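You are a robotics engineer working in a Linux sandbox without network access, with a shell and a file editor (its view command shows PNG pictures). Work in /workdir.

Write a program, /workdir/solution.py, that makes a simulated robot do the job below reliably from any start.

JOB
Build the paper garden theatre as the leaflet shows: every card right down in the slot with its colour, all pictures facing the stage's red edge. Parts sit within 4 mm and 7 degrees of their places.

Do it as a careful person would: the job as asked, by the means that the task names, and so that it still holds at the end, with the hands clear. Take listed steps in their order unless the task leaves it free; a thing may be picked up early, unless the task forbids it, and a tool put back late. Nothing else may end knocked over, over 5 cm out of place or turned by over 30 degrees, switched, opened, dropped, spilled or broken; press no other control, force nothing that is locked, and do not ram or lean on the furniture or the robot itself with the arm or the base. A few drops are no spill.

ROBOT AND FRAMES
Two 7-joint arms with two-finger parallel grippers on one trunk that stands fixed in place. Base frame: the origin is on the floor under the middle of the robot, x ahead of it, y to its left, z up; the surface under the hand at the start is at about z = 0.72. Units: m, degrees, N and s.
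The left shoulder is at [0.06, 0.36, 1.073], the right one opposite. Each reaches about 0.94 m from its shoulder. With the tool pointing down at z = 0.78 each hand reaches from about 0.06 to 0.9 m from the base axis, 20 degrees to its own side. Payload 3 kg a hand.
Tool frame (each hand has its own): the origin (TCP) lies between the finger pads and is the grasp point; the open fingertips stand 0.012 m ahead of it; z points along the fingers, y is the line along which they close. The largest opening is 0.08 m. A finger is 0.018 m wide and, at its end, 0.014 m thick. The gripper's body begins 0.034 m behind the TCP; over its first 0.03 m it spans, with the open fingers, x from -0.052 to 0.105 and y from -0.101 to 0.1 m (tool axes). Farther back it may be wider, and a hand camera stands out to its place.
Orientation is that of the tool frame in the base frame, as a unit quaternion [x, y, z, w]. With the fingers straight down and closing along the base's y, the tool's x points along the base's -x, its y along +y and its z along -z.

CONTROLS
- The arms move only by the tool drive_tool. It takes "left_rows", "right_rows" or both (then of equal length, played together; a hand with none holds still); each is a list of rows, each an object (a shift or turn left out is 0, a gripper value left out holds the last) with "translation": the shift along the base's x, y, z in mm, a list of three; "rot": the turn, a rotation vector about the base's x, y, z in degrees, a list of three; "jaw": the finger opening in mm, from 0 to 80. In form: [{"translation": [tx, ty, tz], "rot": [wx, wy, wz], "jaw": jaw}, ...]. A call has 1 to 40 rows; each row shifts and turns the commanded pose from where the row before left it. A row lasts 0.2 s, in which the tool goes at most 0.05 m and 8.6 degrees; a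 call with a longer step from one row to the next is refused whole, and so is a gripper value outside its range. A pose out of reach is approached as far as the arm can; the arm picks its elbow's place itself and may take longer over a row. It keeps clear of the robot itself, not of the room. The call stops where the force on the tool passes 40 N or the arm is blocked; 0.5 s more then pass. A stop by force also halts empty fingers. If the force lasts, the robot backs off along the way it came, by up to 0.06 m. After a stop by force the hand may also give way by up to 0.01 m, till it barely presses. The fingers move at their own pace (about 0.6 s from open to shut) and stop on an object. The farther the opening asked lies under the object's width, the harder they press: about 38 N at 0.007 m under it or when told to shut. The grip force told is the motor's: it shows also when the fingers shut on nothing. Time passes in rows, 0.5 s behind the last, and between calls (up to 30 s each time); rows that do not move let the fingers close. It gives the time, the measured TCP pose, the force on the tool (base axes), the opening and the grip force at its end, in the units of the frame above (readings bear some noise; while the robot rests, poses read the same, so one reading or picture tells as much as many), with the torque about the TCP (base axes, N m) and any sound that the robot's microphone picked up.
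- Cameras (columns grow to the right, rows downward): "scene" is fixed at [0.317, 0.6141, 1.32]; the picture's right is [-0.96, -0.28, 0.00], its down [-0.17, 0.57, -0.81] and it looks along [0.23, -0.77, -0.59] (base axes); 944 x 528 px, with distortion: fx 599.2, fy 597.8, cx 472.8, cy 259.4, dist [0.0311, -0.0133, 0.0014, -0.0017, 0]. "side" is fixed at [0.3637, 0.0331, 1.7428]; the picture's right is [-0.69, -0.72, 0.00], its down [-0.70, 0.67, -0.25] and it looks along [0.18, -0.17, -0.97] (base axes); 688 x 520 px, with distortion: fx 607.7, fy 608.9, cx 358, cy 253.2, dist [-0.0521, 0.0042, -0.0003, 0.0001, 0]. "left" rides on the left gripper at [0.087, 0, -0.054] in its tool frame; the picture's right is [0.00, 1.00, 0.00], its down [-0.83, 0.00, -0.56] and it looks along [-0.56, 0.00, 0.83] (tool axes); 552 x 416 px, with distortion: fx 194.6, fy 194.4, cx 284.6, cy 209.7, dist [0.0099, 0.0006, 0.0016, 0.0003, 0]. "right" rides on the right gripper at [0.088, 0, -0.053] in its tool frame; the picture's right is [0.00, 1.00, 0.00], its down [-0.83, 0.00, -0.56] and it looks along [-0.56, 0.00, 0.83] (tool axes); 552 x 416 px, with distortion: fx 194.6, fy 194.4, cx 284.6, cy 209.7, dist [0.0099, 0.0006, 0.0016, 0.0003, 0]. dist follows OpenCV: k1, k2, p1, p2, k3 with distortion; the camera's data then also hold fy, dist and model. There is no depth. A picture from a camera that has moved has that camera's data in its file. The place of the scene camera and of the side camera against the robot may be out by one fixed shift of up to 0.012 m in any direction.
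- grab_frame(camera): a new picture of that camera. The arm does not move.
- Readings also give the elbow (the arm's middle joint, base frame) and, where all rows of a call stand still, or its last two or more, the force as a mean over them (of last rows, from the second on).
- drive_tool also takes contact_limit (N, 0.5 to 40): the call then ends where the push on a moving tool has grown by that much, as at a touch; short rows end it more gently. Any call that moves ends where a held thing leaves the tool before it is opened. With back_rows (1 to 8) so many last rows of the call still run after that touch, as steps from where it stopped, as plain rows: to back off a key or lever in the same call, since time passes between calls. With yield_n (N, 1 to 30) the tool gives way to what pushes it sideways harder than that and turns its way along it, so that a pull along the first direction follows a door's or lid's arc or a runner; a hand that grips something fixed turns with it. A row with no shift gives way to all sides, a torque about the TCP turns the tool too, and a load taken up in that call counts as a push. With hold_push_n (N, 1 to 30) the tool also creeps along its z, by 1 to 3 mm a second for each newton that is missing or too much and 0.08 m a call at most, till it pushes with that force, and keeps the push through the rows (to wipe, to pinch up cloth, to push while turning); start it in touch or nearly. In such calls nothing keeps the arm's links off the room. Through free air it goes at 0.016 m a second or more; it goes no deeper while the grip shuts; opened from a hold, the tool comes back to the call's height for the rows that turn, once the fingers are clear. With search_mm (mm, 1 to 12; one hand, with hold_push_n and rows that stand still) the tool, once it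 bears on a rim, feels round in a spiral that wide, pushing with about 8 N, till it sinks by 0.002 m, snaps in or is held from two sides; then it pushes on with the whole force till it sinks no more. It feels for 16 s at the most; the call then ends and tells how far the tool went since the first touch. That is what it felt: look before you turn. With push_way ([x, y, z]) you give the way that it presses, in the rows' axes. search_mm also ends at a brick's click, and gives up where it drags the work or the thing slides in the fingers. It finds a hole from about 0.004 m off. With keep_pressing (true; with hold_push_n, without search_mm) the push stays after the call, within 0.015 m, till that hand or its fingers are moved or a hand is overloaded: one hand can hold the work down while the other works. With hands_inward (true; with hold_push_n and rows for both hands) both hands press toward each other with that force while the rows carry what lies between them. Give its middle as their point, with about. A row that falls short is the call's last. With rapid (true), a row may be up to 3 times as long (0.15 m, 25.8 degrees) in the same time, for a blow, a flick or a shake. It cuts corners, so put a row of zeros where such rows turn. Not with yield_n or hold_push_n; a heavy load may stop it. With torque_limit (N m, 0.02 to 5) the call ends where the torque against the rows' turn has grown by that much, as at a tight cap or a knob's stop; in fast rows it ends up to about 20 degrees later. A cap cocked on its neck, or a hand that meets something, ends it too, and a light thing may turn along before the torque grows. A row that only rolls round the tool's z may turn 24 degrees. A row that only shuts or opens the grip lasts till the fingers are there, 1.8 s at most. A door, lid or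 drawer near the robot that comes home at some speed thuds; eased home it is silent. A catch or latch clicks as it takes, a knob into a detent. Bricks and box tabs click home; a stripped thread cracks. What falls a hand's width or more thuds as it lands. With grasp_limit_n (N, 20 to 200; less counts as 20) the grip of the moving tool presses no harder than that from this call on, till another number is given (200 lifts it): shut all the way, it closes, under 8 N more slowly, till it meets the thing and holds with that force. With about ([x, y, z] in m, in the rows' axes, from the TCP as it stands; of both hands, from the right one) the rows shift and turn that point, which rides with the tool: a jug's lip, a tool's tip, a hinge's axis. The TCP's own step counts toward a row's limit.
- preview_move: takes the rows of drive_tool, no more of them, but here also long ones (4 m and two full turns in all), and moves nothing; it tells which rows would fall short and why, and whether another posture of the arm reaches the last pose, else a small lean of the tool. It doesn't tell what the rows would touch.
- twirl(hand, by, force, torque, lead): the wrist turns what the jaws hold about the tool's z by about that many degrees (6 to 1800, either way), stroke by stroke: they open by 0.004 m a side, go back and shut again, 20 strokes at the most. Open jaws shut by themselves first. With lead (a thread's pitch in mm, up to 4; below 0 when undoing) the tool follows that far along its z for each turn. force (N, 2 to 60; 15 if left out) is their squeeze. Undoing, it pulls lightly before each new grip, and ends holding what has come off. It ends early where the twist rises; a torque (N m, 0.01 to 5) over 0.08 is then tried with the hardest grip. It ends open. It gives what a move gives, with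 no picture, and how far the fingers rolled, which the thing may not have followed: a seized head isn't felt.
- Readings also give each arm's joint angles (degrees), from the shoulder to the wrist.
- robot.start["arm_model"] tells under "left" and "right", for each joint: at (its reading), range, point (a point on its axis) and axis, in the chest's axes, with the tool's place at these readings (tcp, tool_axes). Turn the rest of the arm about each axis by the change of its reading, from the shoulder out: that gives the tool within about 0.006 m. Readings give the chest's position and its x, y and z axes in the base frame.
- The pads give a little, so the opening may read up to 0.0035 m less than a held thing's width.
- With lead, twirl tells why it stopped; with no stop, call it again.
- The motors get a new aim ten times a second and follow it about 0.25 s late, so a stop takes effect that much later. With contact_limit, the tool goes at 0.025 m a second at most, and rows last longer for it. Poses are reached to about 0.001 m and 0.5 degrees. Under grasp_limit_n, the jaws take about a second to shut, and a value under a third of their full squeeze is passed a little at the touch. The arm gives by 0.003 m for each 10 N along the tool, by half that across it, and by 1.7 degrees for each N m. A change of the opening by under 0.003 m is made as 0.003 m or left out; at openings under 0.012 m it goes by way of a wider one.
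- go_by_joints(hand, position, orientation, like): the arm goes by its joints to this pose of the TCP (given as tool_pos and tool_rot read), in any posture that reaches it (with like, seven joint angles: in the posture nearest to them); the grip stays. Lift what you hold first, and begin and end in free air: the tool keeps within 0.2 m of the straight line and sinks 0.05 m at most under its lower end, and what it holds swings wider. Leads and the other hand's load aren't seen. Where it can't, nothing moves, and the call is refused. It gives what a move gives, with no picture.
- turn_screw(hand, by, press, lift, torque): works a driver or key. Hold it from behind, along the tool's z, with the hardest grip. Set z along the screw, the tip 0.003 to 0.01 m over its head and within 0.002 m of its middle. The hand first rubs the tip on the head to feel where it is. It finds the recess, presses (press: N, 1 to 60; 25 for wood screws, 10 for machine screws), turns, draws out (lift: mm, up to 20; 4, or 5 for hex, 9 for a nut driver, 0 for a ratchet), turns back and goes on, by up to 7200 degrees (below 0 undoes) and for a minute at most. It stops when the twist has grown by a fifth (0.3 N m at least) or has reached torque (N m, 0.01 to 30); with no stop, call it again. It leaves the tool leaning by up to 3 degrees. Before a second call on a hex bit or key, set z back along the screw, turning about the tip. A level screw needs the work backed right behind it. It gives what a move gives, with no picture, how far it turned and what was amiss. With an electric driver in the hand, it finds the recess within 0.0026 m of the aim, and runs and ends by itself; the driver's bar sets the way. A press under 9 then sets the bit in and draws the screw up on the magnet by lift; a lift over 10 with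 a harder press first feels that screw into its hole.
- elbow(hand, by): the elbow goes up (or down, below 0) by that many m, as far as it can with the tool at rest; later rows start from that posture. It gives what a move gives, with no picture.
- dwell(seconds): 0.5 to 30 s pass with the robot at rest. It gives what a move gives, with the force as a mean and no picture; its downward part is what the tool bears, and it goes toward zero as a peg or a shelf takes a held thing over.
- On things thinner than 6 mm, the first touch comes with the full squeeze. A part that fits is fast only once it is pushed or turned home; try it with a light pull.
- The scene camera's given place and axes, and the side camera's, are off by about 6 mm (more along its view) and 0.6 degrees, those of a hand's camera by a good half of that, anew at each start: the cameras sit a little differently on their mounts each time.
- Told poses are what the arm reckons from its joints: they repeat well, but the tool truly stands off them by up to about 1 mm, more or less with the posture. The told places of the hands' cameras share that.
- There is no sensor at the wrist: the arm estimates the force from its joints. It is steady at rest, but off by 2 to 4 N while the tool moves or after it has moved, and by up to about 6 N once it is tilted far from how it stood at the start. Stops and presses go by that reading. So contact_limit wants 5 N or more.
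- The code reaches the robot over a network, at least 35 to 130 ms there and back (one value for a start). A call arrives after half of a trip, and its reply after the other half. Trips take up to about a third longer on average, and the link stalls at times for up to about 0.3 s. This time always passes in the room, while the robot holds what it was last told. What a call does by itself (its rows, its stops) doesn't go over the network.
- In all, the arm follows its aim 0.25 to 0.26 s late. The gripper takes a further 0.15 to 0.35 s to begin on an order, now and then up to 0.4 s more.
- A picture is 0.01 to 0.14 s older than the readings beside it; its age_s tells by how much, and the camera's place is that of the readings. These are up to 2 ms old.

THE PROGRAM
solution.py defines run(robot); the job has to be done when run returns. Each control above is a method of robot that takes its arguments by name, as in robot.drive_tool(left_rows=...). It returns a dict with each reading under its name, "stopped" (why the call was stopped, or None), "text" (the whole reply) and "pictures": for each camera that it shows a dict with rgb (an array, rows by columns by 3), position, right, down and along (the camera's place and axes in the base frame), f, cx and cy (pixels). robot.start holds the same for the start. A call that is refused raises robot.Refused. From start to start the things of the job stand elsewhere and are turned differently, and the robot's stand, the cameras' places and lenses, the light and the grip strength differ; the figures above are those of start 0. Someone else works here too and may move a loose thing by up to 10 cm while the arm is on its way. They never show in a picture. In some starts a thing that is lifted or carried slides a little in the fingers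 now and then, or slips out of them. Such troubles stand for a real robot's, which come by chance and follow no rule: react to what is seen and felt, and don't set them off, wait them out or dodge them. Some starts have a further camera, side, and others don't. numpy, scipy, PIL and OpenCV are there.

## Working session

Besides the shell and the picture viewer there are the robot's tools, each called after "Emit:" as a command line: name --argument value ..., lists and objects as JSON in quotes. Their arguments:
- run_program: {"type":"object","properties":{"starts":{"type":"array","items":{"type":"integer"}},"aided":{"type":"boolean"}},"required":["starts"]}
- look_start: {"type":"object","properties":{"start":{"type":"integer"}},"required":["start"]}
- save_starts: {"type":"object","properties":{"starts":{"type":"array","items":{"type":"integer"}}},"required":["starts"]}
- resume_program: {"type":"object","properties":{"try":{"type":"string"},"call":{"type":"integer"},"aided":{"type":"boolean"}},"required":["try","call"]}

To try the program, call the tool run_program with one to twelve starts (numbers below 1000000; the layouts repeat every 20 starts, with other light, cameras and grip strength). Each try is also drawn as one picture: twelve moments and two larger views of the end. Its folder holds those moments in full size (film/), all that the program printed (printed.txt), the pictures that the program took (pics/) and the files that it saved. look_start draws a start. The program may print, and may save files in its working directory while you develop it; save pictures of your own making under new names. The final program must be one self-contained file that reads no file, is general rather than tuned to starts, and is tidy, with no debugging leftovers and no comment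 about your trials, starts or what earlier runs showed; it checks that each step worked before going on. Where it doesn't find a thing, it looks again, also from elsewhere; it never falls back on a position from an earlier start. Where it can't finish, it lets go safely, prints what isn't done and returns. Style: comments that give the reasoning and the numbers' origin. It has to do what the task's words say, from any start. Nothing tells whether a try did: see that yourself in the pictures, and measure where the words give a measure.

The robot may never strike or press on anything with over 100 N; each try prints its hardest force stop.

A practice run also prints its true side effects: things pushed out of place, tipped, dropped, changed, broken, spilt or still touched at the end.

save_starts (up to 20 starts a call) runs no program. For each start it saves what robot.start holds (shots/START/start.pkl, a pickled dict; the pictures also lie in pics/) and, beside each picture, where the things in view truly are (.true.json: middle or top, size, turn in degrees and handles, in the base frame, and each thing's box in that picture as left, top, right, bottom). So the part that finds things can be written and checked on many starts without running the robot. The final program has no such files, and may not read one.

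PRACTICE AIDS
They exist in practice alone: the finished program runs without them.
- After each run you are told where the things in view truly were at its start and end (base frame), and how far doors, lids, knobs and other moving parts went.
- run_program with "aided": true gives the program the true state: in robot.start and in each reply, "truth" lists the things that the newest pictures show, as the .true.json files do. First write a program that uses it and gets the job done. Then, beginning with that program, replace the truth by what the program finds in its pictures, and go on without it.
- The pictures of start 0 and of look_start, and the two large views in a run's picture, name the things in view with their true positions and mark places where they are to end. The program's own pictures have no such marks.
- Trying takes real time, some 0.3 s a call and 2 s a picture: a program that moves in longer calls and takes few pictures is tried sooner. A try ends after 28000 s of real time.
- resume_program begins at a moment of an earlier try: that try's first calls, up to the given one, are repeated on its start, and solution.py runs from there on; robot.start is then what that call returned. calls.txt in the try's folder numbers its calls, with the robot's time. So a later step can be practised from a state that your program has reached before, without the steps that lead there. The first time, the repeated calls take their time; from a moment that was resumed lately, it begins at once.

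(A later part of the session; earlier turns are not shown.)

```bash
cd /workdir; ls; ls src dev runs; wc -l src/* dev/*.py; cat src/a_geom.py src/b_kit.py
```

```text
dev
pics
runs
shots
solution.py
src
start0
v
dev:
M0.pkl
M7.pkl
M7b.pkl
base.py
cal0.py
common.py
e1.py
e2.py
e3.py
e4.py
e5.py
e6.py
flat.pkl
h.py
kin.py
lib.py
m1.py
m2.py
m3.py
m4.py
m5.py
m6.py
q.pkl
t1.py
t2.py
t3.py
t4.py
t5.py
v0.py

runs:
002_start14
003_start0
004_start0
005_start0
005_start10
005_start11
005_start12
005_start14
005_start16
005_start17
005_start19
005_start4
005_start5
005_start7
005_start8
006_start0
006_start17
007_start29
007_start3
007_start41
007_start54
007_start8
008_start12

src:
a_geom.py
b_kit.py
c_vision.py
   56 src/a_geom.py
  256 src/b_kit.py
  253 src/c_vision.py
   28 dev/base.py
   45 dev/cal0.py
   31 dev/common.py
   30 dev/e1.py
   51 dev/e2.py
   41 dev/e3.py
   79 dev/e4.py
   38 dev/e5.py
   20 dev/e6.py
   21 dev/h.py
   32 dev/kin.py
   39 dev/lib.py
    9 dev/m1.py
   17 dev/m2.py
   54 dev/m3.py
   21 dev/m4.py
   11 dev/m5.py
    5 dev/m6.py
   10 dev/t1.py
   11 dev/t2.py
   25 dev/t3.py
   25 dev/t4.py
   21 dev/t5.py
   96 dev/v0.py
 1325 total
import itertools

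import cv2
import numpy as np
from scipy.optimize import least_squares, linear_sum_assignment
from scipy.spatial.transform import Rotation

# ---------------------------------------------------------------------------
# Poses
# ---------------------------------------------------------------------------


def pose(position=(0, 0, 0), axes=None):
    out = np.eye(4)
    out[:3, 3] = position
    if axes is not None:
        out[:3, :3] = axes
    return out


def shift(x=0.0, y=0.0, z=0.0):
    return pose((x, y, z))


def turn(x=0.0, y=0.0, z=0.0):
    """A turn by a rotation vector in degrees."""
    return pose(axes=Rotation.from_rotvec((x, y, z), degrees=True).as_matrix())


def inverse(a):
    return pose(-a[:3, :3].T @ a[:3, 3], a[:3, :3].T)


def place(a, points):
    return np.asarray(points, float) @ a[:3, :3].T + a[:3, 3]


def step(six):
    """Three shifts and three turns as a pose."""
    return shift(*six[:3]) @ turn(*six[3:])


def six_of(a):
    return np.r_[a[:3, 3], Rotation.from_matrix(a[:3, :3]).as_rotvec(degrees=True)]


def angle_between(a, b):
    return np.linalg.norm(six_of(inverse(a) @ b)[3:])


def unit(v):
    return v / np.maximum(np.linalg.norm(v, axis=-1, keepdims=True), 1e-9)


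def grid(*ranges):
    return np.stack(np.meshgrid(*ranges, indexing="ij"), -1).reshape(-1, len(ranges))


# ---------------------------------------------------------------------------
# The kit. Sizes and colours are the printed kit's own, measured on its cards.
# A card's frame: x to the right as its picture is seen, y up from its foot,
# z out of the picture. The stage's frame: origin on its top in the middle of
# the third long slot, x away from the red edge, z up.
# ---------------------------------------------------------------------------

CARD = 3.0            # thickness of every card
TAB = 13.0            # the tab that goes into a slot
STAGE_HEIGHT = 17.0   # the stage's top over the board
BOARD = 6.0           # the board's top over the table
RASTER = 4            # cells per mm of a drawn shape

CREAM, WOOD, LAWN = (235, 226, 204), (190, 146, 94), (160, 190, 130)
LEAF, BARK = (88, 140, 78), (116, 80, 58)


def oval(x, y, a, b=None, angle=0.0, start=0.0, end=360.0):
    t = np.radians(np.linspace(start, end, 33))
    points = np.c_[a * np.cos(t), (b or a) * np.sin(t), 0 * t]
    return place(turn(z=angle), points)[:, :2] + (x, y)


def box(x0, x1, y0, y1):
    return np.array([(x0, y0), (x1, y0), (x1, y1), (x0, y1)], float)


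def mirrored(half):
    half = np.array(half, float)
    return np.vstack([half, half[::-1] * (-1, 1)])


def petals(y, count, first, ring, a, b):
    angles = first + np.arange(count) * 360 / count
    return [oval(ring * np.cos(np.radians(t)), y + ring * np.sin(np.radians(t)), a, b, t)
            for t in angles]


def notch(x, y, depth, mouth):
    """A 3.6 mm cut with a chamfered mouth; depth above 0 cuts upward."""
    way, lip = np.sign(depth), mouth / 2 - 1.8
    return mirrored([(mouth / 2, -way), (mouth / 2, 0), (1.8, way * lip), (1.8, depth)]) + (x, y)


def along_edge(ring, spacing):
    """Evenly spaced points on a closed line, and its direction at each."""
    ring = np.vstack([ring, ring[:1]])
    run = np.r_[0, np.cumsum(np.linalg.norm(np.diff(ring, axis=0), axis=1))]
    count = max(int(run[-1] / spacing), 4)
    at = (np.arange(count) + 0.5) * run[-1] / count
    sides = np.minimum(np.searchsorted(run, at), len(ring) - 1)
    points = np.c_[np.interp(at, run, ring[:, 0]), np.interp(at, run, ring[:, 1])]
    return points, unit(ring[sides] - ring[sides - 1])


def chroma(rgb):
    """Colour without brightness: red against green, yellow against blue."""
    r, g, b = np.moveaxis(np.log(np.asarray(rgb, np.float32) + 12), -1, 0)
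    return np.stack([r - g, (r + g) / 2 - b], -1)


class Shape:
    """A flat shape of some thickness, with a picture on its +z face."""

    def __init__(self, plain, cuts=(), paint=(), border=0.0, lines=(), colour=CREAM,
                 back=CREAM, faces=(-CARD / 2, CARD / 2)):
        self.faces, self.back = faces, chroma(back)
        self.corner = np.vstack(list(plain) + [s for _, art in paint for s in art]).min(0) - 12
        size = self.cell(np.vstack(list(plain) + [s for _, art in paint for s in art]).max(0) + 12)
        solid = np.zeros(size[::-1].astype(int), np.uint8)
        picture = np.full(solid.shape + (3,), colour, np.uint8)
        for ink, art in paint:
            self.fill(picture, art, ink)
            self.fill(solid, art, 1)
        # A small card is cut out round its figure, leaving a border, above the tab.
        solid = np.uint8(cv2.distanceTransform(1 - solid, cv2.DIST_L2, 5) < border * RASTER)
        solid[:int(self.cell((0, TAB))[1] + 0.5)] = 0
        self.fill(solid, plain, 1)
        cv2.drawContours(solid, cv2.findContours(solid, cv2.RETR_EXTERNAL, 1)[0], -1, 1, -1)
        self.fill(solid, cuts, 0)
        self.rings = [(cv2.approxPolyDP(ring, 1.0, True)[:, 0] + 0.5) / RASTER + self.corner
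                      for ring in cv2.findContours(solid, cv2.RETR_LIST, 1)[0]]
        self.distance = (cv2.distanceTransform(1 - solid, cv2.DIST_L2, 5)
                         - cv2.distanceTransform(solid, cv2.DIST_L2, 5)) / RASTER
        self.low, self.high = np.vstack(self.rings).min(0), np.vstack(self.rings).max(0)
        self.middle = np.r_[(self.low + self.high) / 2, np.mean(faces)]
        self.span = np.linalg.norm(self.high - self.low)
        self.lines = list(lines)
        self.edges = {"coarse": self.edge_points(self.span / 16),
                      "fine": self.edge_points(min(self.span / 45, 3.0))}
        spots = self.inner_points(np.sqrt(solid.sum() / 45) / RASTER, 1.0)
        cells = self.cell(spots).astype(int)
        self.spots, self.colours = spots, chroma(picture[cells[:, 1], cells[:, 0]])
        # Points on the surface, for clearances.
        skin = np.vstack([along_edge(ring, 4.0)[0] for ring in self.rings]
                         + [self.inner_points(7.0, 2.0)])
        levels = np.linspace(*faces, 2 + int((faces[1] - faces[0]) / 8))
        self.skin = np.vstack([np.c_[skin, np.full(len(skin), z)] for z in levels])

    def cell(self, points):
        return (np.asarray(points) - self.corner) * RASTER

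    def fill(self, image, polygons, value):
        for polygon in polygons:
            cv2.fillPoly(image, [np.round(16 * (self.cell(polygon) - 0.5)).astype(np.int32)],
                         value, shift=4)

    def outside(self, points):
        """Distance of points from the outline, in its plane; below 0 inside."""
        cells = self.cell(points[..., :2])
        near = np.clip(cells, 0, np.array(self.distance.shape[::-1]) - 1)
        return (self.distance[near[..., 1].astype(int), near[..., 0].astype(int)]
                + np.linalg.norm(cells - near, axis=-1) / RASTER)

    def gap(self, points):
        """Distance of points from the solid."""
        return np.maximum(self.outside(points), np.maximum(self.faces[0] - points[..., 2],
                                                           points[..., 2] - self.faces[1]))

    def inner_points(self, spacing, margin):
        points = grid(*(np.arange(a + spacing / 2, b, spacing) for a, b in zip(self.low, self.high)))
        return points[self.outside(points) < -margin]

    def edge_points(self, spacing):
        """Points and directions of the cut edge and of printed lines, and which are printed."""
        walks = [along_edge(ring, spacing) for ring in self.rings + self.lines]
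        printed = [np.full(len(w[0]), i >= len(self.rings)) for i, w in enumerate(walks)]
        return (np.vstack([w[0] for w in walks]), np.vstack([w[1] for w in walks]),
                np.concatenate(printed))


def figure(*paint):
    foot = mirrored([(6.8, 0), (8, 2), (8, TAB), (10, TAB), (10, TAB + 3)])
    return Shape([foot], paint=paint, border=1.5)


def flower(*head):
    stalk = [box(-1.9, 1.9, 12, 40), oval(-6.1, 24.6, 9.3, 4, -56), oval(6.1, 26.2, 9.9, 4, 56)]
    return figure((LEAF, stalk), *head)


def wide_card(colour, window=None, paint=()):
    outline = mirrored([(58.5, 0), (60, 2.5), (60, TAB), (72, TAB), (72, 113)])
    cuts = [notch(x, 113, -8, 7) for x in (-56, 56)]
    if window:
        half, top = window
        cuts.append(np.vstack([[(-half, 20), (half, 20)], oval(0, 62, half, top - 62, end=180)]))
    return Shape([outline], cuts, paint, colour=colour)


def comb():
    cuts = [notch(x, 0, 11, 12) for x in range(-60, 61, 30)] + [notch(x, 32, -8, 7) for x in (-69, 69)]
    return Shape([box(-76, 76, 0, 32)], cuts, colour=(135, 55, 65), back=(135, 55, 65))


def block(x0, x1, y0, y1, z0, z1):
    return Shape([box(x0, x1, y0, y1)], faces=(z0, z1))


# A card that stands on the stage's top with its picture toward the red edge.
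UPRIGHT = pose(axes=[[0, 0, -1], [-1, 0, 0], [0, 1, 0]])


class Thing:
    """A shape and where it is; for a part also where it belongs."""

    def __init__(self, name, shape, seat=None, entry=TAB, where=None):
        self.name, self.shape, self.pose = name, shape, where
        self.seat = seat      # its place in the stage's frame
        self.entry = entry    # how far it sinks from the first touch to its seat


def kit_parts():
    """The parts in the leaflet's order; each slot is the one with the part's colour."""
    cards = [
        ("bird", 45, -17, figure(
            (BARK, [box(-3.9, 3.9, TAB, 32)]),
            ((66, 108, 175), [oval(0, 39, 9.9, 7.9, 15), oval(6.9, 48, 5.3),
                              [(-15, 49), (-15, 41.7), (-9.4, 37), (-8.7, 42.4)]]),
            ((228, 158, 60), [[(10.6, 50), (14.7, 48.4), (10.6, 46.5)]]))),
        ("tree", 45, 16, figure(
            ((176, 98, 62), [mirrored([(6, TAB), (7.9, 24)])]),
            (BARK, [box(-1.8, 1.8, 24, 38)]),
            ((58, 112, 58), [oval(0, 49.1, 12.8)]))),
        ("butterfly", 15, -26, flower(
            ((214, 116, 42), [oval(s * 8.4, 52.8, 8, 5.7, s * 45) for s in (-1, 1)]
             + [oval(s * 6.2, 42, 5.2, 4.2, -s * 45) for s in (-1, 1)]),
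            ((62, 46, 38), [oval(0, 47.3, 1.7, 8.8)]))),
        ("lupin", 15, 27, flower(
            ((128, 88, 160), [mirrored([(8, 32), (10.2, 36), (4.6, 60.5), (3, 62)])]))),
        ("tulip", -15, -36, flower(
            ((218, 176, 50), [oval(s * 5.1, 49.4, 5.5, 10.8, -s * 12) for s in (-1, 0, 1)]))),
        ("daisy", -15, 36, flower(
            ((240, 238, 232), petals(48.2, 10, 0, 7.5, 5.5, 2.9)),
            ((218, 170, 45), [oval(0, 48.2, 3.9)]))),
        ("watering can", -78, -50, figure(
            ((62, 150, 150), [box(-9, 7, TAB, 40), oval(-9, 28.2, 6.1, 6.7), oval(13, 37.2, 2.2),
                              [(7, 19.5), (15, 36.3), (11, 38), (7, 28)]]))),
        ("toadstool", -78, 45, figure(
            ((218, 200, 156), [box(-6, 6, TAB, 32)]),
            ((182, 56, 50), [oval(0, 31.2, 15, end=180)]))),
        ("rose", -45, -41, flower(
            ((212, 126, 148), petals(47.2, 5, 90, 6.7, 5.8, 5.8) + [oval(0, 47.2, 5)]))),
        ("gate", -45, 0, figure(
            ((140, 94, 58), [mirrored([(3.3, TAB), (3.3, 40), (0, 44.6)]) + (x, 0)
                             for x in (-11.4, -3.8, 3.8, 11.4)]))),
        ("backdrop", 60, 0, wide_card((165, 198, 222), paint=[
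            ((140, 180, 105), [box(-72, 72, 0, 54)])])),
        ("green arch", 30, 0, wide_card((140, 185, 120), (37, 87))),
        ("yellow arch", 0, 0, wide_card((232, 208, 110), (44, 91))),
        ("purple arch", -30, 0, wide_card((180, 152, 205), (52, 94))),
        ("pink arch", -60, 0, wide_card((235, 160, 175), (59, 98))),
    ]
    parts = [Thing(name, shape, shift(x, y, -TAB) @ UPRIGHT) for name, x, y, shape in cards]
    # The wide cards stand 100 mm over the stage. A comb's 11 mm notches go into
    # their 8 mm ones, and the sign's 8 mm notches into the combs' 8 mm ones.
    for name, y in (("right comb", -56), ("left comb", 56)):
        parts.append(Thing(name, comb(), shift(0, y, 80.5) @ turn(z=90) @ UPRIGHT, entry=19.5))
    sign = Shape([box(-69, 69, 0, 22), oval(0, 22, 50, 18, end=180)],
                 [notch(x, 0, 8, 7) for x in (-56, 56)],
                 [((215, 110, 125), [oval(x, 13, 7) for x in (-39, 39)] + [oval(0, 29, 5)])],
                 lines=[oval(x, 13, 7) for x in (-39, 39)])
    return parts + [Thing("sign", sign, shift(-69, 0, 96.5) @ UPRIGHT, entry=16.0)]


def stage_shape(parts):
    """The stage with its coloured dots, which lie symmetric and so measure best."""
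    dots = []
    for part in parts:
        x, y = part.seat[:2, 3]
        if part.entry == TAB and part.shape.span > 100:
            dots += [oval(x, -71, 5.3), oval(x, 71, 5.3)]
        elif part.entry == TAB:
            dots.append(oval(x - 8, y, 4.2))
    return Shape([box(-95, 75, -80, 80)], lines=dots, colour=LAWN, faces=(-STAGE_HEIGHT, 0))


# The gripper, in its tool frame, from the robot's description; a finger thickens
# from 14 mm at its pad toward its root. Profiles are drawn in the tool's y and z.
PROFILE = pose(axes=[[0, 0, 1], [1, 0, 0], [0, 1, 0]])
FINGERTIP = 12.0
FINGER = Shape([[(0, FINGERTIP), (14, FINGERTIP), (14, -4), (24, -20), (29, -34), (0, -34)]],
               faces=(-9.5, 9.5))
PALM = block(-101, 101, -100, -34, -33, 33)
BRACKETS = block(-32, 32, -95, -34, -52, 105)
WRIST = block(-60, 60, -270, -100, -60, 60)
PAD = np.array([(x, 0, z) for x in (-7, -3.5, 0, 3.5, 7) for z in (-3, 0, 3, 6, 9)], float)


def gripper(tool, jaw):
    """The solids of a gripper; its camera sits inside the last one."""
    fingers = [Thing("finger", FINGER, where=tool @ turn(z=side) @ shift(y=jaw / 2) @ PROFILE)
               for side in (0, 180)]
    return fingers + [Thing("hand", shape, where=tool @ PROFILE) for shape in (PALM, WRIST, BRACKETS)]
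```

```bash
cd /workdir; cat src/c_vision.py; cat dev/h.py; cat dev/t5.py
```

```text
# ---------------------------------------------------------------------------
# Seeing: known shapes are matched to the edges and colours of pictures
# ---------------------------------------------------------------------------

ZOOM = 2     # pictures are straightened at twice their size, for sub-pixel edges
COARSE = 4   # what hides what is kept for every fourth of those pixels


class View:
    """One picture from a hand's camera."""

    def __init__(self, picture, hand, tool):
        self.hand, self.tool = hand, tool
        axes = np.stack([picture[k] for k in ("right", "down", "along")], 1)
        # The camera's told axes are finer than the tool's, but its told place has
        # an error that doesn't turn with the hand: hang it on the tool's place.
        self.anchor = pose(tool[:3, 3], Rotation.from_matrix(axes).as_matrix())
        self.told_mount = shift(*place(inverse(self.anchor), 1000 * np.array(picture["position"])))
        self.pose = self.anchor @ self.told_mount
        self.white = np.zeros(2, np.float32)
        f, cx, cy = (picture[k] for k in ("f", "cx", "cy"))
        self.f, self.centre = ZOOM * f, np.float32([ZOOM * cx, ZOOM * cy])
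        self.size = ZOOM * np.array(picture["rgb"].shape[1::-1])
        lens = np.array([[f, 0, cx], [0, picture.get("fy", f), cy], [0, 0, 1]])
        ideal = np.array([[self.f, 0, ZOOM * cx], [0, self.f, ZOOM * cy], [0, 0, 1]])
        maps = cv2.initUndistortRectifyMap(lens, np.array(picture.get("dist", np.zeros(5)), float),
                                           None, ideal, self.size.tolist(), cv2.CV_32FC1)
        self.rgb = cv2.remap(np.ascontiguousarray(picture["rgb"]), *maps, cv2.INTER_CUBIC,
                             borderMode=cv2.BORDER_REPLICATE)
        smooth = cv2.GaussianBlur(self.rgb.astype(np.float32), (0, 0), 1.0)
        self.chroma = chroma(smooth)
        # Gradients of logarithms are the same in sun and shade; colour counts for
        # more than brightness, since shadows have little of it.
        layers = np.dstack([np.log(smooth + 12).mean(-1), 1.5 * self.chroma])
        gx, gy = (cv2.Sobel(layers, -1, *way, scale=ZOOM / 8) for way in ((1, 0), (0, 1)))
        xx, xy, yy = (gx * gx).sum(-1), (gx * gy).sum(-1), (gy * gy).sum(-1)
        self.strength = np.dstack([xx - yy, 2 * xy])
        # Edge direction as a doubled angle, of length 1 for any clear edge; 0.045
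        # per pixel is about three times the cameras' grain.
        way = self.strength / (xx + yy + 0.045 ** 2)[..., None]
        self.ways = {0: way}
        self.depth = None

    def edge_ways(self, blur):
        if blur not in self.ways:
            self.ways[blur] = cv2.GaussianBlur(self.ways[0], (0, 0), blur) * np.hypot(1, blur / 3)
        return self.ways[blur]

    def cover(self, things):
        """Note how far each ray gets before one of these things stops it."""
        pixels = grid(*(np.arange(COARSE / 2, n, COARSE) for n in self.size[::-1]))[:, ::-1]
        rays = np.c_[(pixels - self.centre) / self.f, np.ones(len(pixels))].astype(np.float32)
        lengths = np.linalg.norm(rays, axis=1)
        depth = np.full(len(rays), 1e4, np.float32)
        for thing in things:
            shape, own = thing.shape, inverse(thing.pose) @ self.pose
            eye, middle = own[:3, 3], place(inverse(own), shape.middle)
            radius = np.hypot(shape.span, shape.faces[1] - shape.faces[0]) / 2
            tangent = np.sqrt(max(middle @ middle - radius ** 2, 0))
            near = np.flatnonzero((rays @ middle > tangent * lengths) | (tangent == 0))
            ways = rays[near] @ own[:3, :3].T + 1e-9
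            ends = np.stack([(np.r_[corner, z] - eye) / ways
                             for corner, z in zip((shape.low, shape.high), shape.faces)])
            first, last = np.maximum(ends.min(0).max(1), 1), ends.max(0).min(1)
            near, ways, first, last = (a[first < last] for a in (near, ways, first, last))
            for share in (0.02, 0.35, 0.65, 0.98):
                at = first + share * (last - first)
                hit = shape.outside(eye + ways * at[:, None]) < 0.5
                depth[near[hit]] = np.minimum(depth[near[hit]], at[hit])
        depth = depth.reshape(self.size[1] // COARSE, -1)
        self.depth = np.pad(cv2.erode(depth, np.ones((2, 2), np.uint8))[2:-2, 2:-2], 2)
        return self

    def project(self, points):
        """Pixels of points in the camera's frame, and which of them nothing hides."""
        pixels = (points[..., :2] * (self.f / np.maximum(points[..., 2:], 1)) + self.centre)
        pixels = np.clip(pixels, -9, 9999).astype(np.float32)
        limit = cv2.remap(self.depth, pixels / COARSE - 0.5, None, cv2.INTER_NEAREST)
        return pixels, (points[..., 2] < limit + 1) & (points[..., 2] > 25)


def sample(image, pixels):
    return cv2.remap(image, pixels, None, cv2.INTER_LINEAR)


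def likeness(seen, colour):
    """1 for the same colour, 0 for another. Strong colours fade most in glare."""
    spread = 0.17 + 0.22 * np.linalg.norm(colour, axis=-1)
    return np.exp(-((seen - colour) ** 2).sum(-1) / (2 * spread ** 2))


def rate(shape, poses, views, blur=0):
    """For each pose: how well edges agree, how well colours do, and the share that shows.

    Edges give 0 for chance and near 1 for a clean outline. Colours count against
    wood, the colour of board, holders and table alike.
    """
    points, ways, printed = shape.edges["coarse" if blur else "fine"]
    points, ways, spots = (np.float32(a.T) for a in (points, ways, shape.spots))
    sums = np.zeros((6, len(poses)), np.float32)
    for view, start in itertools.product(views, range(0, len(poses), 2000)):
        own = np.float32(inverse(view.pose) @ poses[start:start + 2000])
        middle = own[:, :3, :3] @ np.float32(shape.middle) + own[:, :3, 3]
        inside = np.flatnonzero(np.abs(middle[:, :2]).max(1) < 1.5 * middle[:, 2])
        if not len(inside):
            continue
        own, rows = own[inside], start + inside
        front = (own[:, :3, 2] * middle[inside]).sum(1) < 0
        face = own[:, :3, 3] + own[:, :3, 2] * np.float32(np.where(front, *shape.faces[::-1]))[:, None]
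        at = (own[:, :3, :2] @ points + face[..., None]).transpose(0, 2, 1)
        way = own[:, :3, :2] @ ways
        pixels, shows = view.project(at)
        far = np.maximum(at[..., 2], 25)
        dx, dy = ((way[:, i] - at[..., i] / far * way[:, 2]) / far for i in (0, 1))
        length = np.sqrt(dx * dx + dy * dy) + 1e-9
        seen = sample(view.edge_ways(blur), pixels)
        agree = (seen[..., 0] * (dy * dy - dx * dx) - 2 * seen[..., 1] * dx * dy) / length ** 2
        # Near and square views count most, as they show the most pixels of the shape.
        weight = (length * (front[:, None] | ~printed)) ** 2 * 1e4
        sums[0, rows] += (agree * weight * shows).sum(1)
        sums[1, rows] += (weight * shows).sum(1)
        sums[2, rows] += weight.sum(1)
        pixels, shows = view.project((own[:, :3, :2] @ spots + face[..., None]).transpose(0, 2, 1))
        seen = sample(view.chroma, pixels) - view.white
        wanted = np.where(front[:, None, None], shape.colours, shape.back)
        agree = likeness(seen, wanted) - likeness(seen, chroma(WOOD)) * (1 - likeness(wanted, chroma(WOOD)))
        area = np.abs((own[:, :3, 2] * middle[inside]).sum(1)) / (middle[inside] ** 2).sum(1) ** 1.5
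        sums[3, rows] += (agree * shows).mean(1) * area * 1e4
        sums[4, rows] += shows.mean(1) * area * 1e4
        sums[5, rows] += area * 1e4
    # A pose can't win by hiding most of itself, or by lying where views are poor.
    edges = sums[0] / (np.maximum(sums[1], 0.4 * sums[2]) + 0.05 * len(printed))
    colours = sums[3] / (np.maximum(sums[4], 0.4 * sums[5]) + 0.03)
    return edges, colours, sums[1] / (sums[2] + 1e-6)


def merit(shape, poses, views, blur=0):
    edges, colours, _ = rate(shape, poses, views, blur)
    return edges + 0.5 * colours


def jiggled(shape, poses, sixes):
    """Poses shifted and turned about the shape's middle, in its own axes."""
    steps = np.tile(np.eye(4), sixes.shape[:-1] + (1, 1))
    turns = Rotation.from_rotvec(sixes[..., 3:].reshape(-1, 3), degrees=True).as_matrix()
    steps[..., :3, :3] = turns.reshape(sixes.shape[:-1] + (3, 3))
    steps[..., :3, 3] = sixes[..., :3] + shape.middle - steps[..., :3, :3] @ shape.middle
    return poses @ steps


def climb(shape, poses, views, spread, blurs=(5, 5, 3, 3, 2, 2, 1, 0, 0), tries=80):
    """Improve several poses at once by ever smaller random steps; best first."""
    dice = np.random.default_rng(0)
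    poses = np.array(poses)
    for i, blur in enumerate(blurs):
        sixes = dice.normal(size=(len(poses), tries, 6)) * spread * 0.15 ** (i / len(blurs))
        sixes[:, 0] = 0
        tried = jiggled(shape, poses[:, None], sixes)
        merits = merit(shape, tried.reshape(-1, 4, 4), views, blur).reshape(-1, tries)
        poses, merits = tried[np.arange(len(poses)), merits.argmax(1)], merits.max(1)
    order = np.argsort(-merits)
    return poses[order], merits[order]


def best_apart(shape, poses, merits, count, apart):
    """The best poses, leaving out those that lie within 'apart' mm of a better one."""
    order = np.argsort(-merits)[:200 * count]
    marks = np.array([np.r_[shape.low, 0, 1], np.r_[shape.high, 0, 1], np.r_[shape.middle, 1]])
    spots = poses[order][:, :3] @ marks.T
    free, kept = np.ones(len(order), bool), []
    while free.any() and len(kept) < count:
        kept.append(np.argmax(free))
        free &= np.linalg.norm(spots - spots[kept[-1]], axis=1).max(1) > apart
    return poses[order[kept]]


def edge_offsets(shape, where, view, reach):
    """How many pixels beside the shape's edges the picture has them, with weights and
    with the change of these offsets for each of the six ways that the shape can move."""
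    points, ways, printed = shape.edges["fine"]
    own = inverse(view.pose) @ where
    eye = inverse(own)[:3, 3]
    near, far = shape.faces[::-1] if eye[2] > shape.middle[2] else shape.faces
    # The near face shows its whole rim; of the far face only the rim behind a wall
    # that is turned to the camera shows, and a board's shadow blurs a thick one.
    outward = np.c_[ways[:, 1], -ways[:, 0]]
    outward *= np.sign(shape.outside(points + outward) - shape.outside(points - outward))[:, None]
    behind = ~printed & (((eye[:2] - points) * outward).sum(1) > 0) & (abs(far - near) <= CARD)
    ahead = ~printed | (near > far)
    points = np.vstack([np.c_[points[pick], np.full(pick.sum(), z)]
                        for pick, z in ((ahead, near), (behind, far))])
    at, way = place(own, points), np.vstack([ways[ahead], ways[behind]]) @ own[:3, :2].T
    pixels, shows = (a[0] for a in view.project(at[None]))
    flat = at[:, :2] / np.maximum(at[:, 2:], 25)
    along = way[:, :2] - flat * way[:, 2:]
    normal = unit(np.c_[along[:, 1], -along[:, 0]])
    steps = np.linspace(-reach, reach, 17)
    seen = sample(view.strength, np.float32(pixels[:, None] + normal[:, None] * steps[:, None]))
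    nx, ny = normal[:, :1], normal[:, 1:]
    energy = np.maximum(seen[..., 0] * (nx * nx - ny * ny) + 2 * seen[..., 1] * nx * ny, 0)
    pull = energy ** 1.5 * np.exp(-(1.3 * steps / reach) ** 2) + 1e-12
    weights = shows * energy.max(1) / (energy.max(1) + 0.03 ** 2)
    weights *= np.minimum(np.linalg.norm(along, axis=1), 1)
    slope = np.c_[normal, -(normal * flat).sum(1)] * view.f / np.maximum(at[:, 2:], 25) @ own[:3, :3]
    return (pull @ steps / pull.sum(1), weights,
            np.c_[slope, np.radians(np.cross(points, slope))])


def fit(shape, guess, views, sigma, reaches=(6, 5, 4, 3, 3)):
    """Least squares on the edges, held to the guess by sigma (mm and degrees, own axes).
    Returns the pose and its covariance."""
    where, prior = guess, np.diag(1 / np.square(np.array(sigma, float)))
    for reach in reaches:
        offsets, weights, slopes = (np.concatenate(a) for a in zip(
            *[edge_offsets(shape, where, view, reach) for view in views]))
        strayed, change = six_of(inverse(guess) @ where), np.zeros(6)
        for scale in (0.4, 0.2, 0.2, 0.2):
            robust = weights / (1 + ((offsets - slopes @ change) / (scale * reach)) ** 2)
            known = slopes.T @ (slopes * robust[:, None]) + prior
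            change = np.linalg.solve(known, slopes.T @ (robust * offsets) - prior @ strayed)
        where = where @ step(change)
    return where, np.linalg.inv(known)


def hand_eye(shape, stage, views, mount):
    """The camera's place on its hand, and the stage's pose, from views of the stage.

    Half turns of the hand tell a shifted camera from a shifted stage, and leans tell
    its height. Told poses scatter by about 0.3 mm and 0.05 degrees between postures.
    """
    guess, values = (mount, stage), np.zeros(12)
    for reaches in ((20, 16, 12, 10, 8, 6, 5, 4, 3), (8, 6, 5, 4, 3, 3)):
        sights = []
        for view in views:
            view.pose = view.anchor @ mount
            where, spread = fit(shape, stage, [view], (8, 8, 8, 1, 1, 1), reaches)
            lever = np.eye(6)
            lever[:3, 3:] = np.radians(np.cross(np.eye(3), place(inverse(stage), view.tool[:3, 3])))
            spread += lever @ np.diag(np.repeat([0.3, 0.05], 3) ** 2) @ lever.T
            sights.append((view.anchor, inverse(view.pose) @ where,
                           np.linalg.cholesky(np.linalg.inv(spread)).T))

        def misfit(values):
            camera, back = guess[0] @ step(values[:6]), inverse(guess[1] @ step(values[6:]))
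            errors = [weight @ six_of(back @ anchor @ camera @ seen) for anchor, seen, weight in sights]
            # Mounts are off by some 4 mm and 0.4 degrees; the table is level.
            return np.r_[np.ravel(errors), values / (4, 4, 4, 0.4, 0.4, 0.4, 50, 50, 3, 0.15, 0.15, 50)]

        values = least_squares(misfit, values, loss="soft_l1").x
        mount, stage = guess[0] @ step(values[:6]), guess[1] @ step(values[6:])
    return mount, stage
import sys,pickle,time,os
for f in ('a_geom','b_kit','c_vision'): exec(open(f'/workdir/src/{f}.py').read())
np.set_printoptions(precision=2,suppress=True,linewidth=200)
def save(name,rgb): cv2.imwrite(f'/workdir/v/{name}.png',np.clip(rgb,0,255).astype(np.uint8)[...,::-1])
def L(run,s,n): return pickle.load(open(f'/workdir/runs/{run:03d}_start{s}/{n}.pkl','rb'))
OFF={0:(0,0),1:(150,100),13:(150,100),2:(100,-100),3:(150,-50),4:(50,50),10:(50,50),5:(50,0),19:(50,0),6:(50,-50),7:(-50,0),8:(-50,-50),16:(-50,-50),9:(50,-100),11:(0,100),12:(0,100),14:(-50,100),15:(0,-100),17:(0,50),18:(150,50)}
def true_stage(s): o=OFF[s%20]; return shift(610+o[0],-120+o[1],743)
HOME={'bird':(-70,-208),'tree':(5,-140),'butterfly':(-70,-276),'lupin':(-145,-344),'tulip':(-145,-208),'daisy':(-145,-276),'watering can':(-70,-344),'toadstool':(-70,-140),'rose':(-145,-140),'gate':(5,-208),'backdrop':(82,200),'green arch':(-92,200),'yellow arch':(24,200),'purple arch':(-150,200),'pink arch':(-34,200),'right comb':(-30,315),'left comb':(-30,360),'sign':(75,-290)}
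def home(n,S): return S@shift(*HOME[n],-17)@(turn(z=90) if 'comb' in n else np.eye(4))@UPRIGHT
def V(run,s,n,h,M=None,things=()):
    p=L(run,s,n); hp=p[h+'_hand']; T=pose(1000*np.array(hp[0]),Rotation.from_quat(hp[1]).as_matrix())
    v=View(p,h,T); v.jaw=hp[2]*1000
    if M is not None: v.pose=v.anchor@M[0]; v.white=M[1]
    return v.cover(gripper(T,v.jaw)[:-1]+list(things))
def overlay(v,things,col=(0,255,255),gain=1.0):
    im=np.clip(v.rgb*gain,0,255).astype(np.uint8)
    for t in things:
        for r in t.shape.rings+t.shape.lines:
            c=place(inverse(v.pose)@t.pose,np.c_[r,np.full(len(r),t.shape.faces[1])])
            if c[:,2].min()>10: cv2.polylines(im,[np.int32(8*(c[:,:2]/c[:,2:]*v.f+v.centre))],True,col,1,cv2.LINE_AA,shift=3)
    return im
exec(open('dev/h.py').read())
parts=kit_parts(); st=stage_shape(parts); out={}
for s in (3,8,29,41,54):
    S0=true_stage(s)
    for p in parts: p.pose=home(p.name,S0)
    t=time.time(); v=V(7,s,'over','right')
    G=grid(np.arange(400,900,6),np.arange(-400,200,6),np.arange(0,360,6)); 
    poses=np.tile(np.eye(4,dtype=np.float32),(len(G),1,1)); c,sn=np.cos(np.radians(G[:,2])),np.sin(np.radians(G[:,2]))
    poses[:,0,0]=poses[:,1,1]=c; poses[:,1,0]=sn; poses[:,0,1]=-sn; poses[:,:2,3]=G[:,:2]; poses[:,2,3]=743
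    if s in (3,54):
        m=merit(st,poses,[v],4); P,mm=climb(st,best_apart(st,poses,m,12,15),[v],np.array([4,4,2,0,0,3]))
        print(s,'search',six_of(inverse(S0)@P[0]),mm,time.time()-t)
    for h in ('right','left'):
        t=time.time(); views=[V(7,s,f'cal_{h}{i}',h,things=parts[10:15]) for i in range(8)]; t1=time.time()
        M,S=hand_eye(st,S0,views,views[0].told_mount)
        ch=[]
        for v in views:
            v.pose=v.anchor@M; px,sh=v.project(place(inverse(v.pose)@S,np.c_[st.spots,0*st.spots[:,0]])[None]); ch.append(sample(v.chroma,px)[sh])
        W=np.median(np.vstack(ch),0)-chroma(LAWN); out[s,h]=(M,W)
        print(s,h,six_of(shift(0,41.3,92.6)@M),six_of(inverse(S0)@S),'white',W,np.array([np.median(c,0) for c in ch]).std(0),round(t1-t,1),round(time.time()-t1,1))
pickle.dump(out,open('dev/M7b.pkl','wb'))
```

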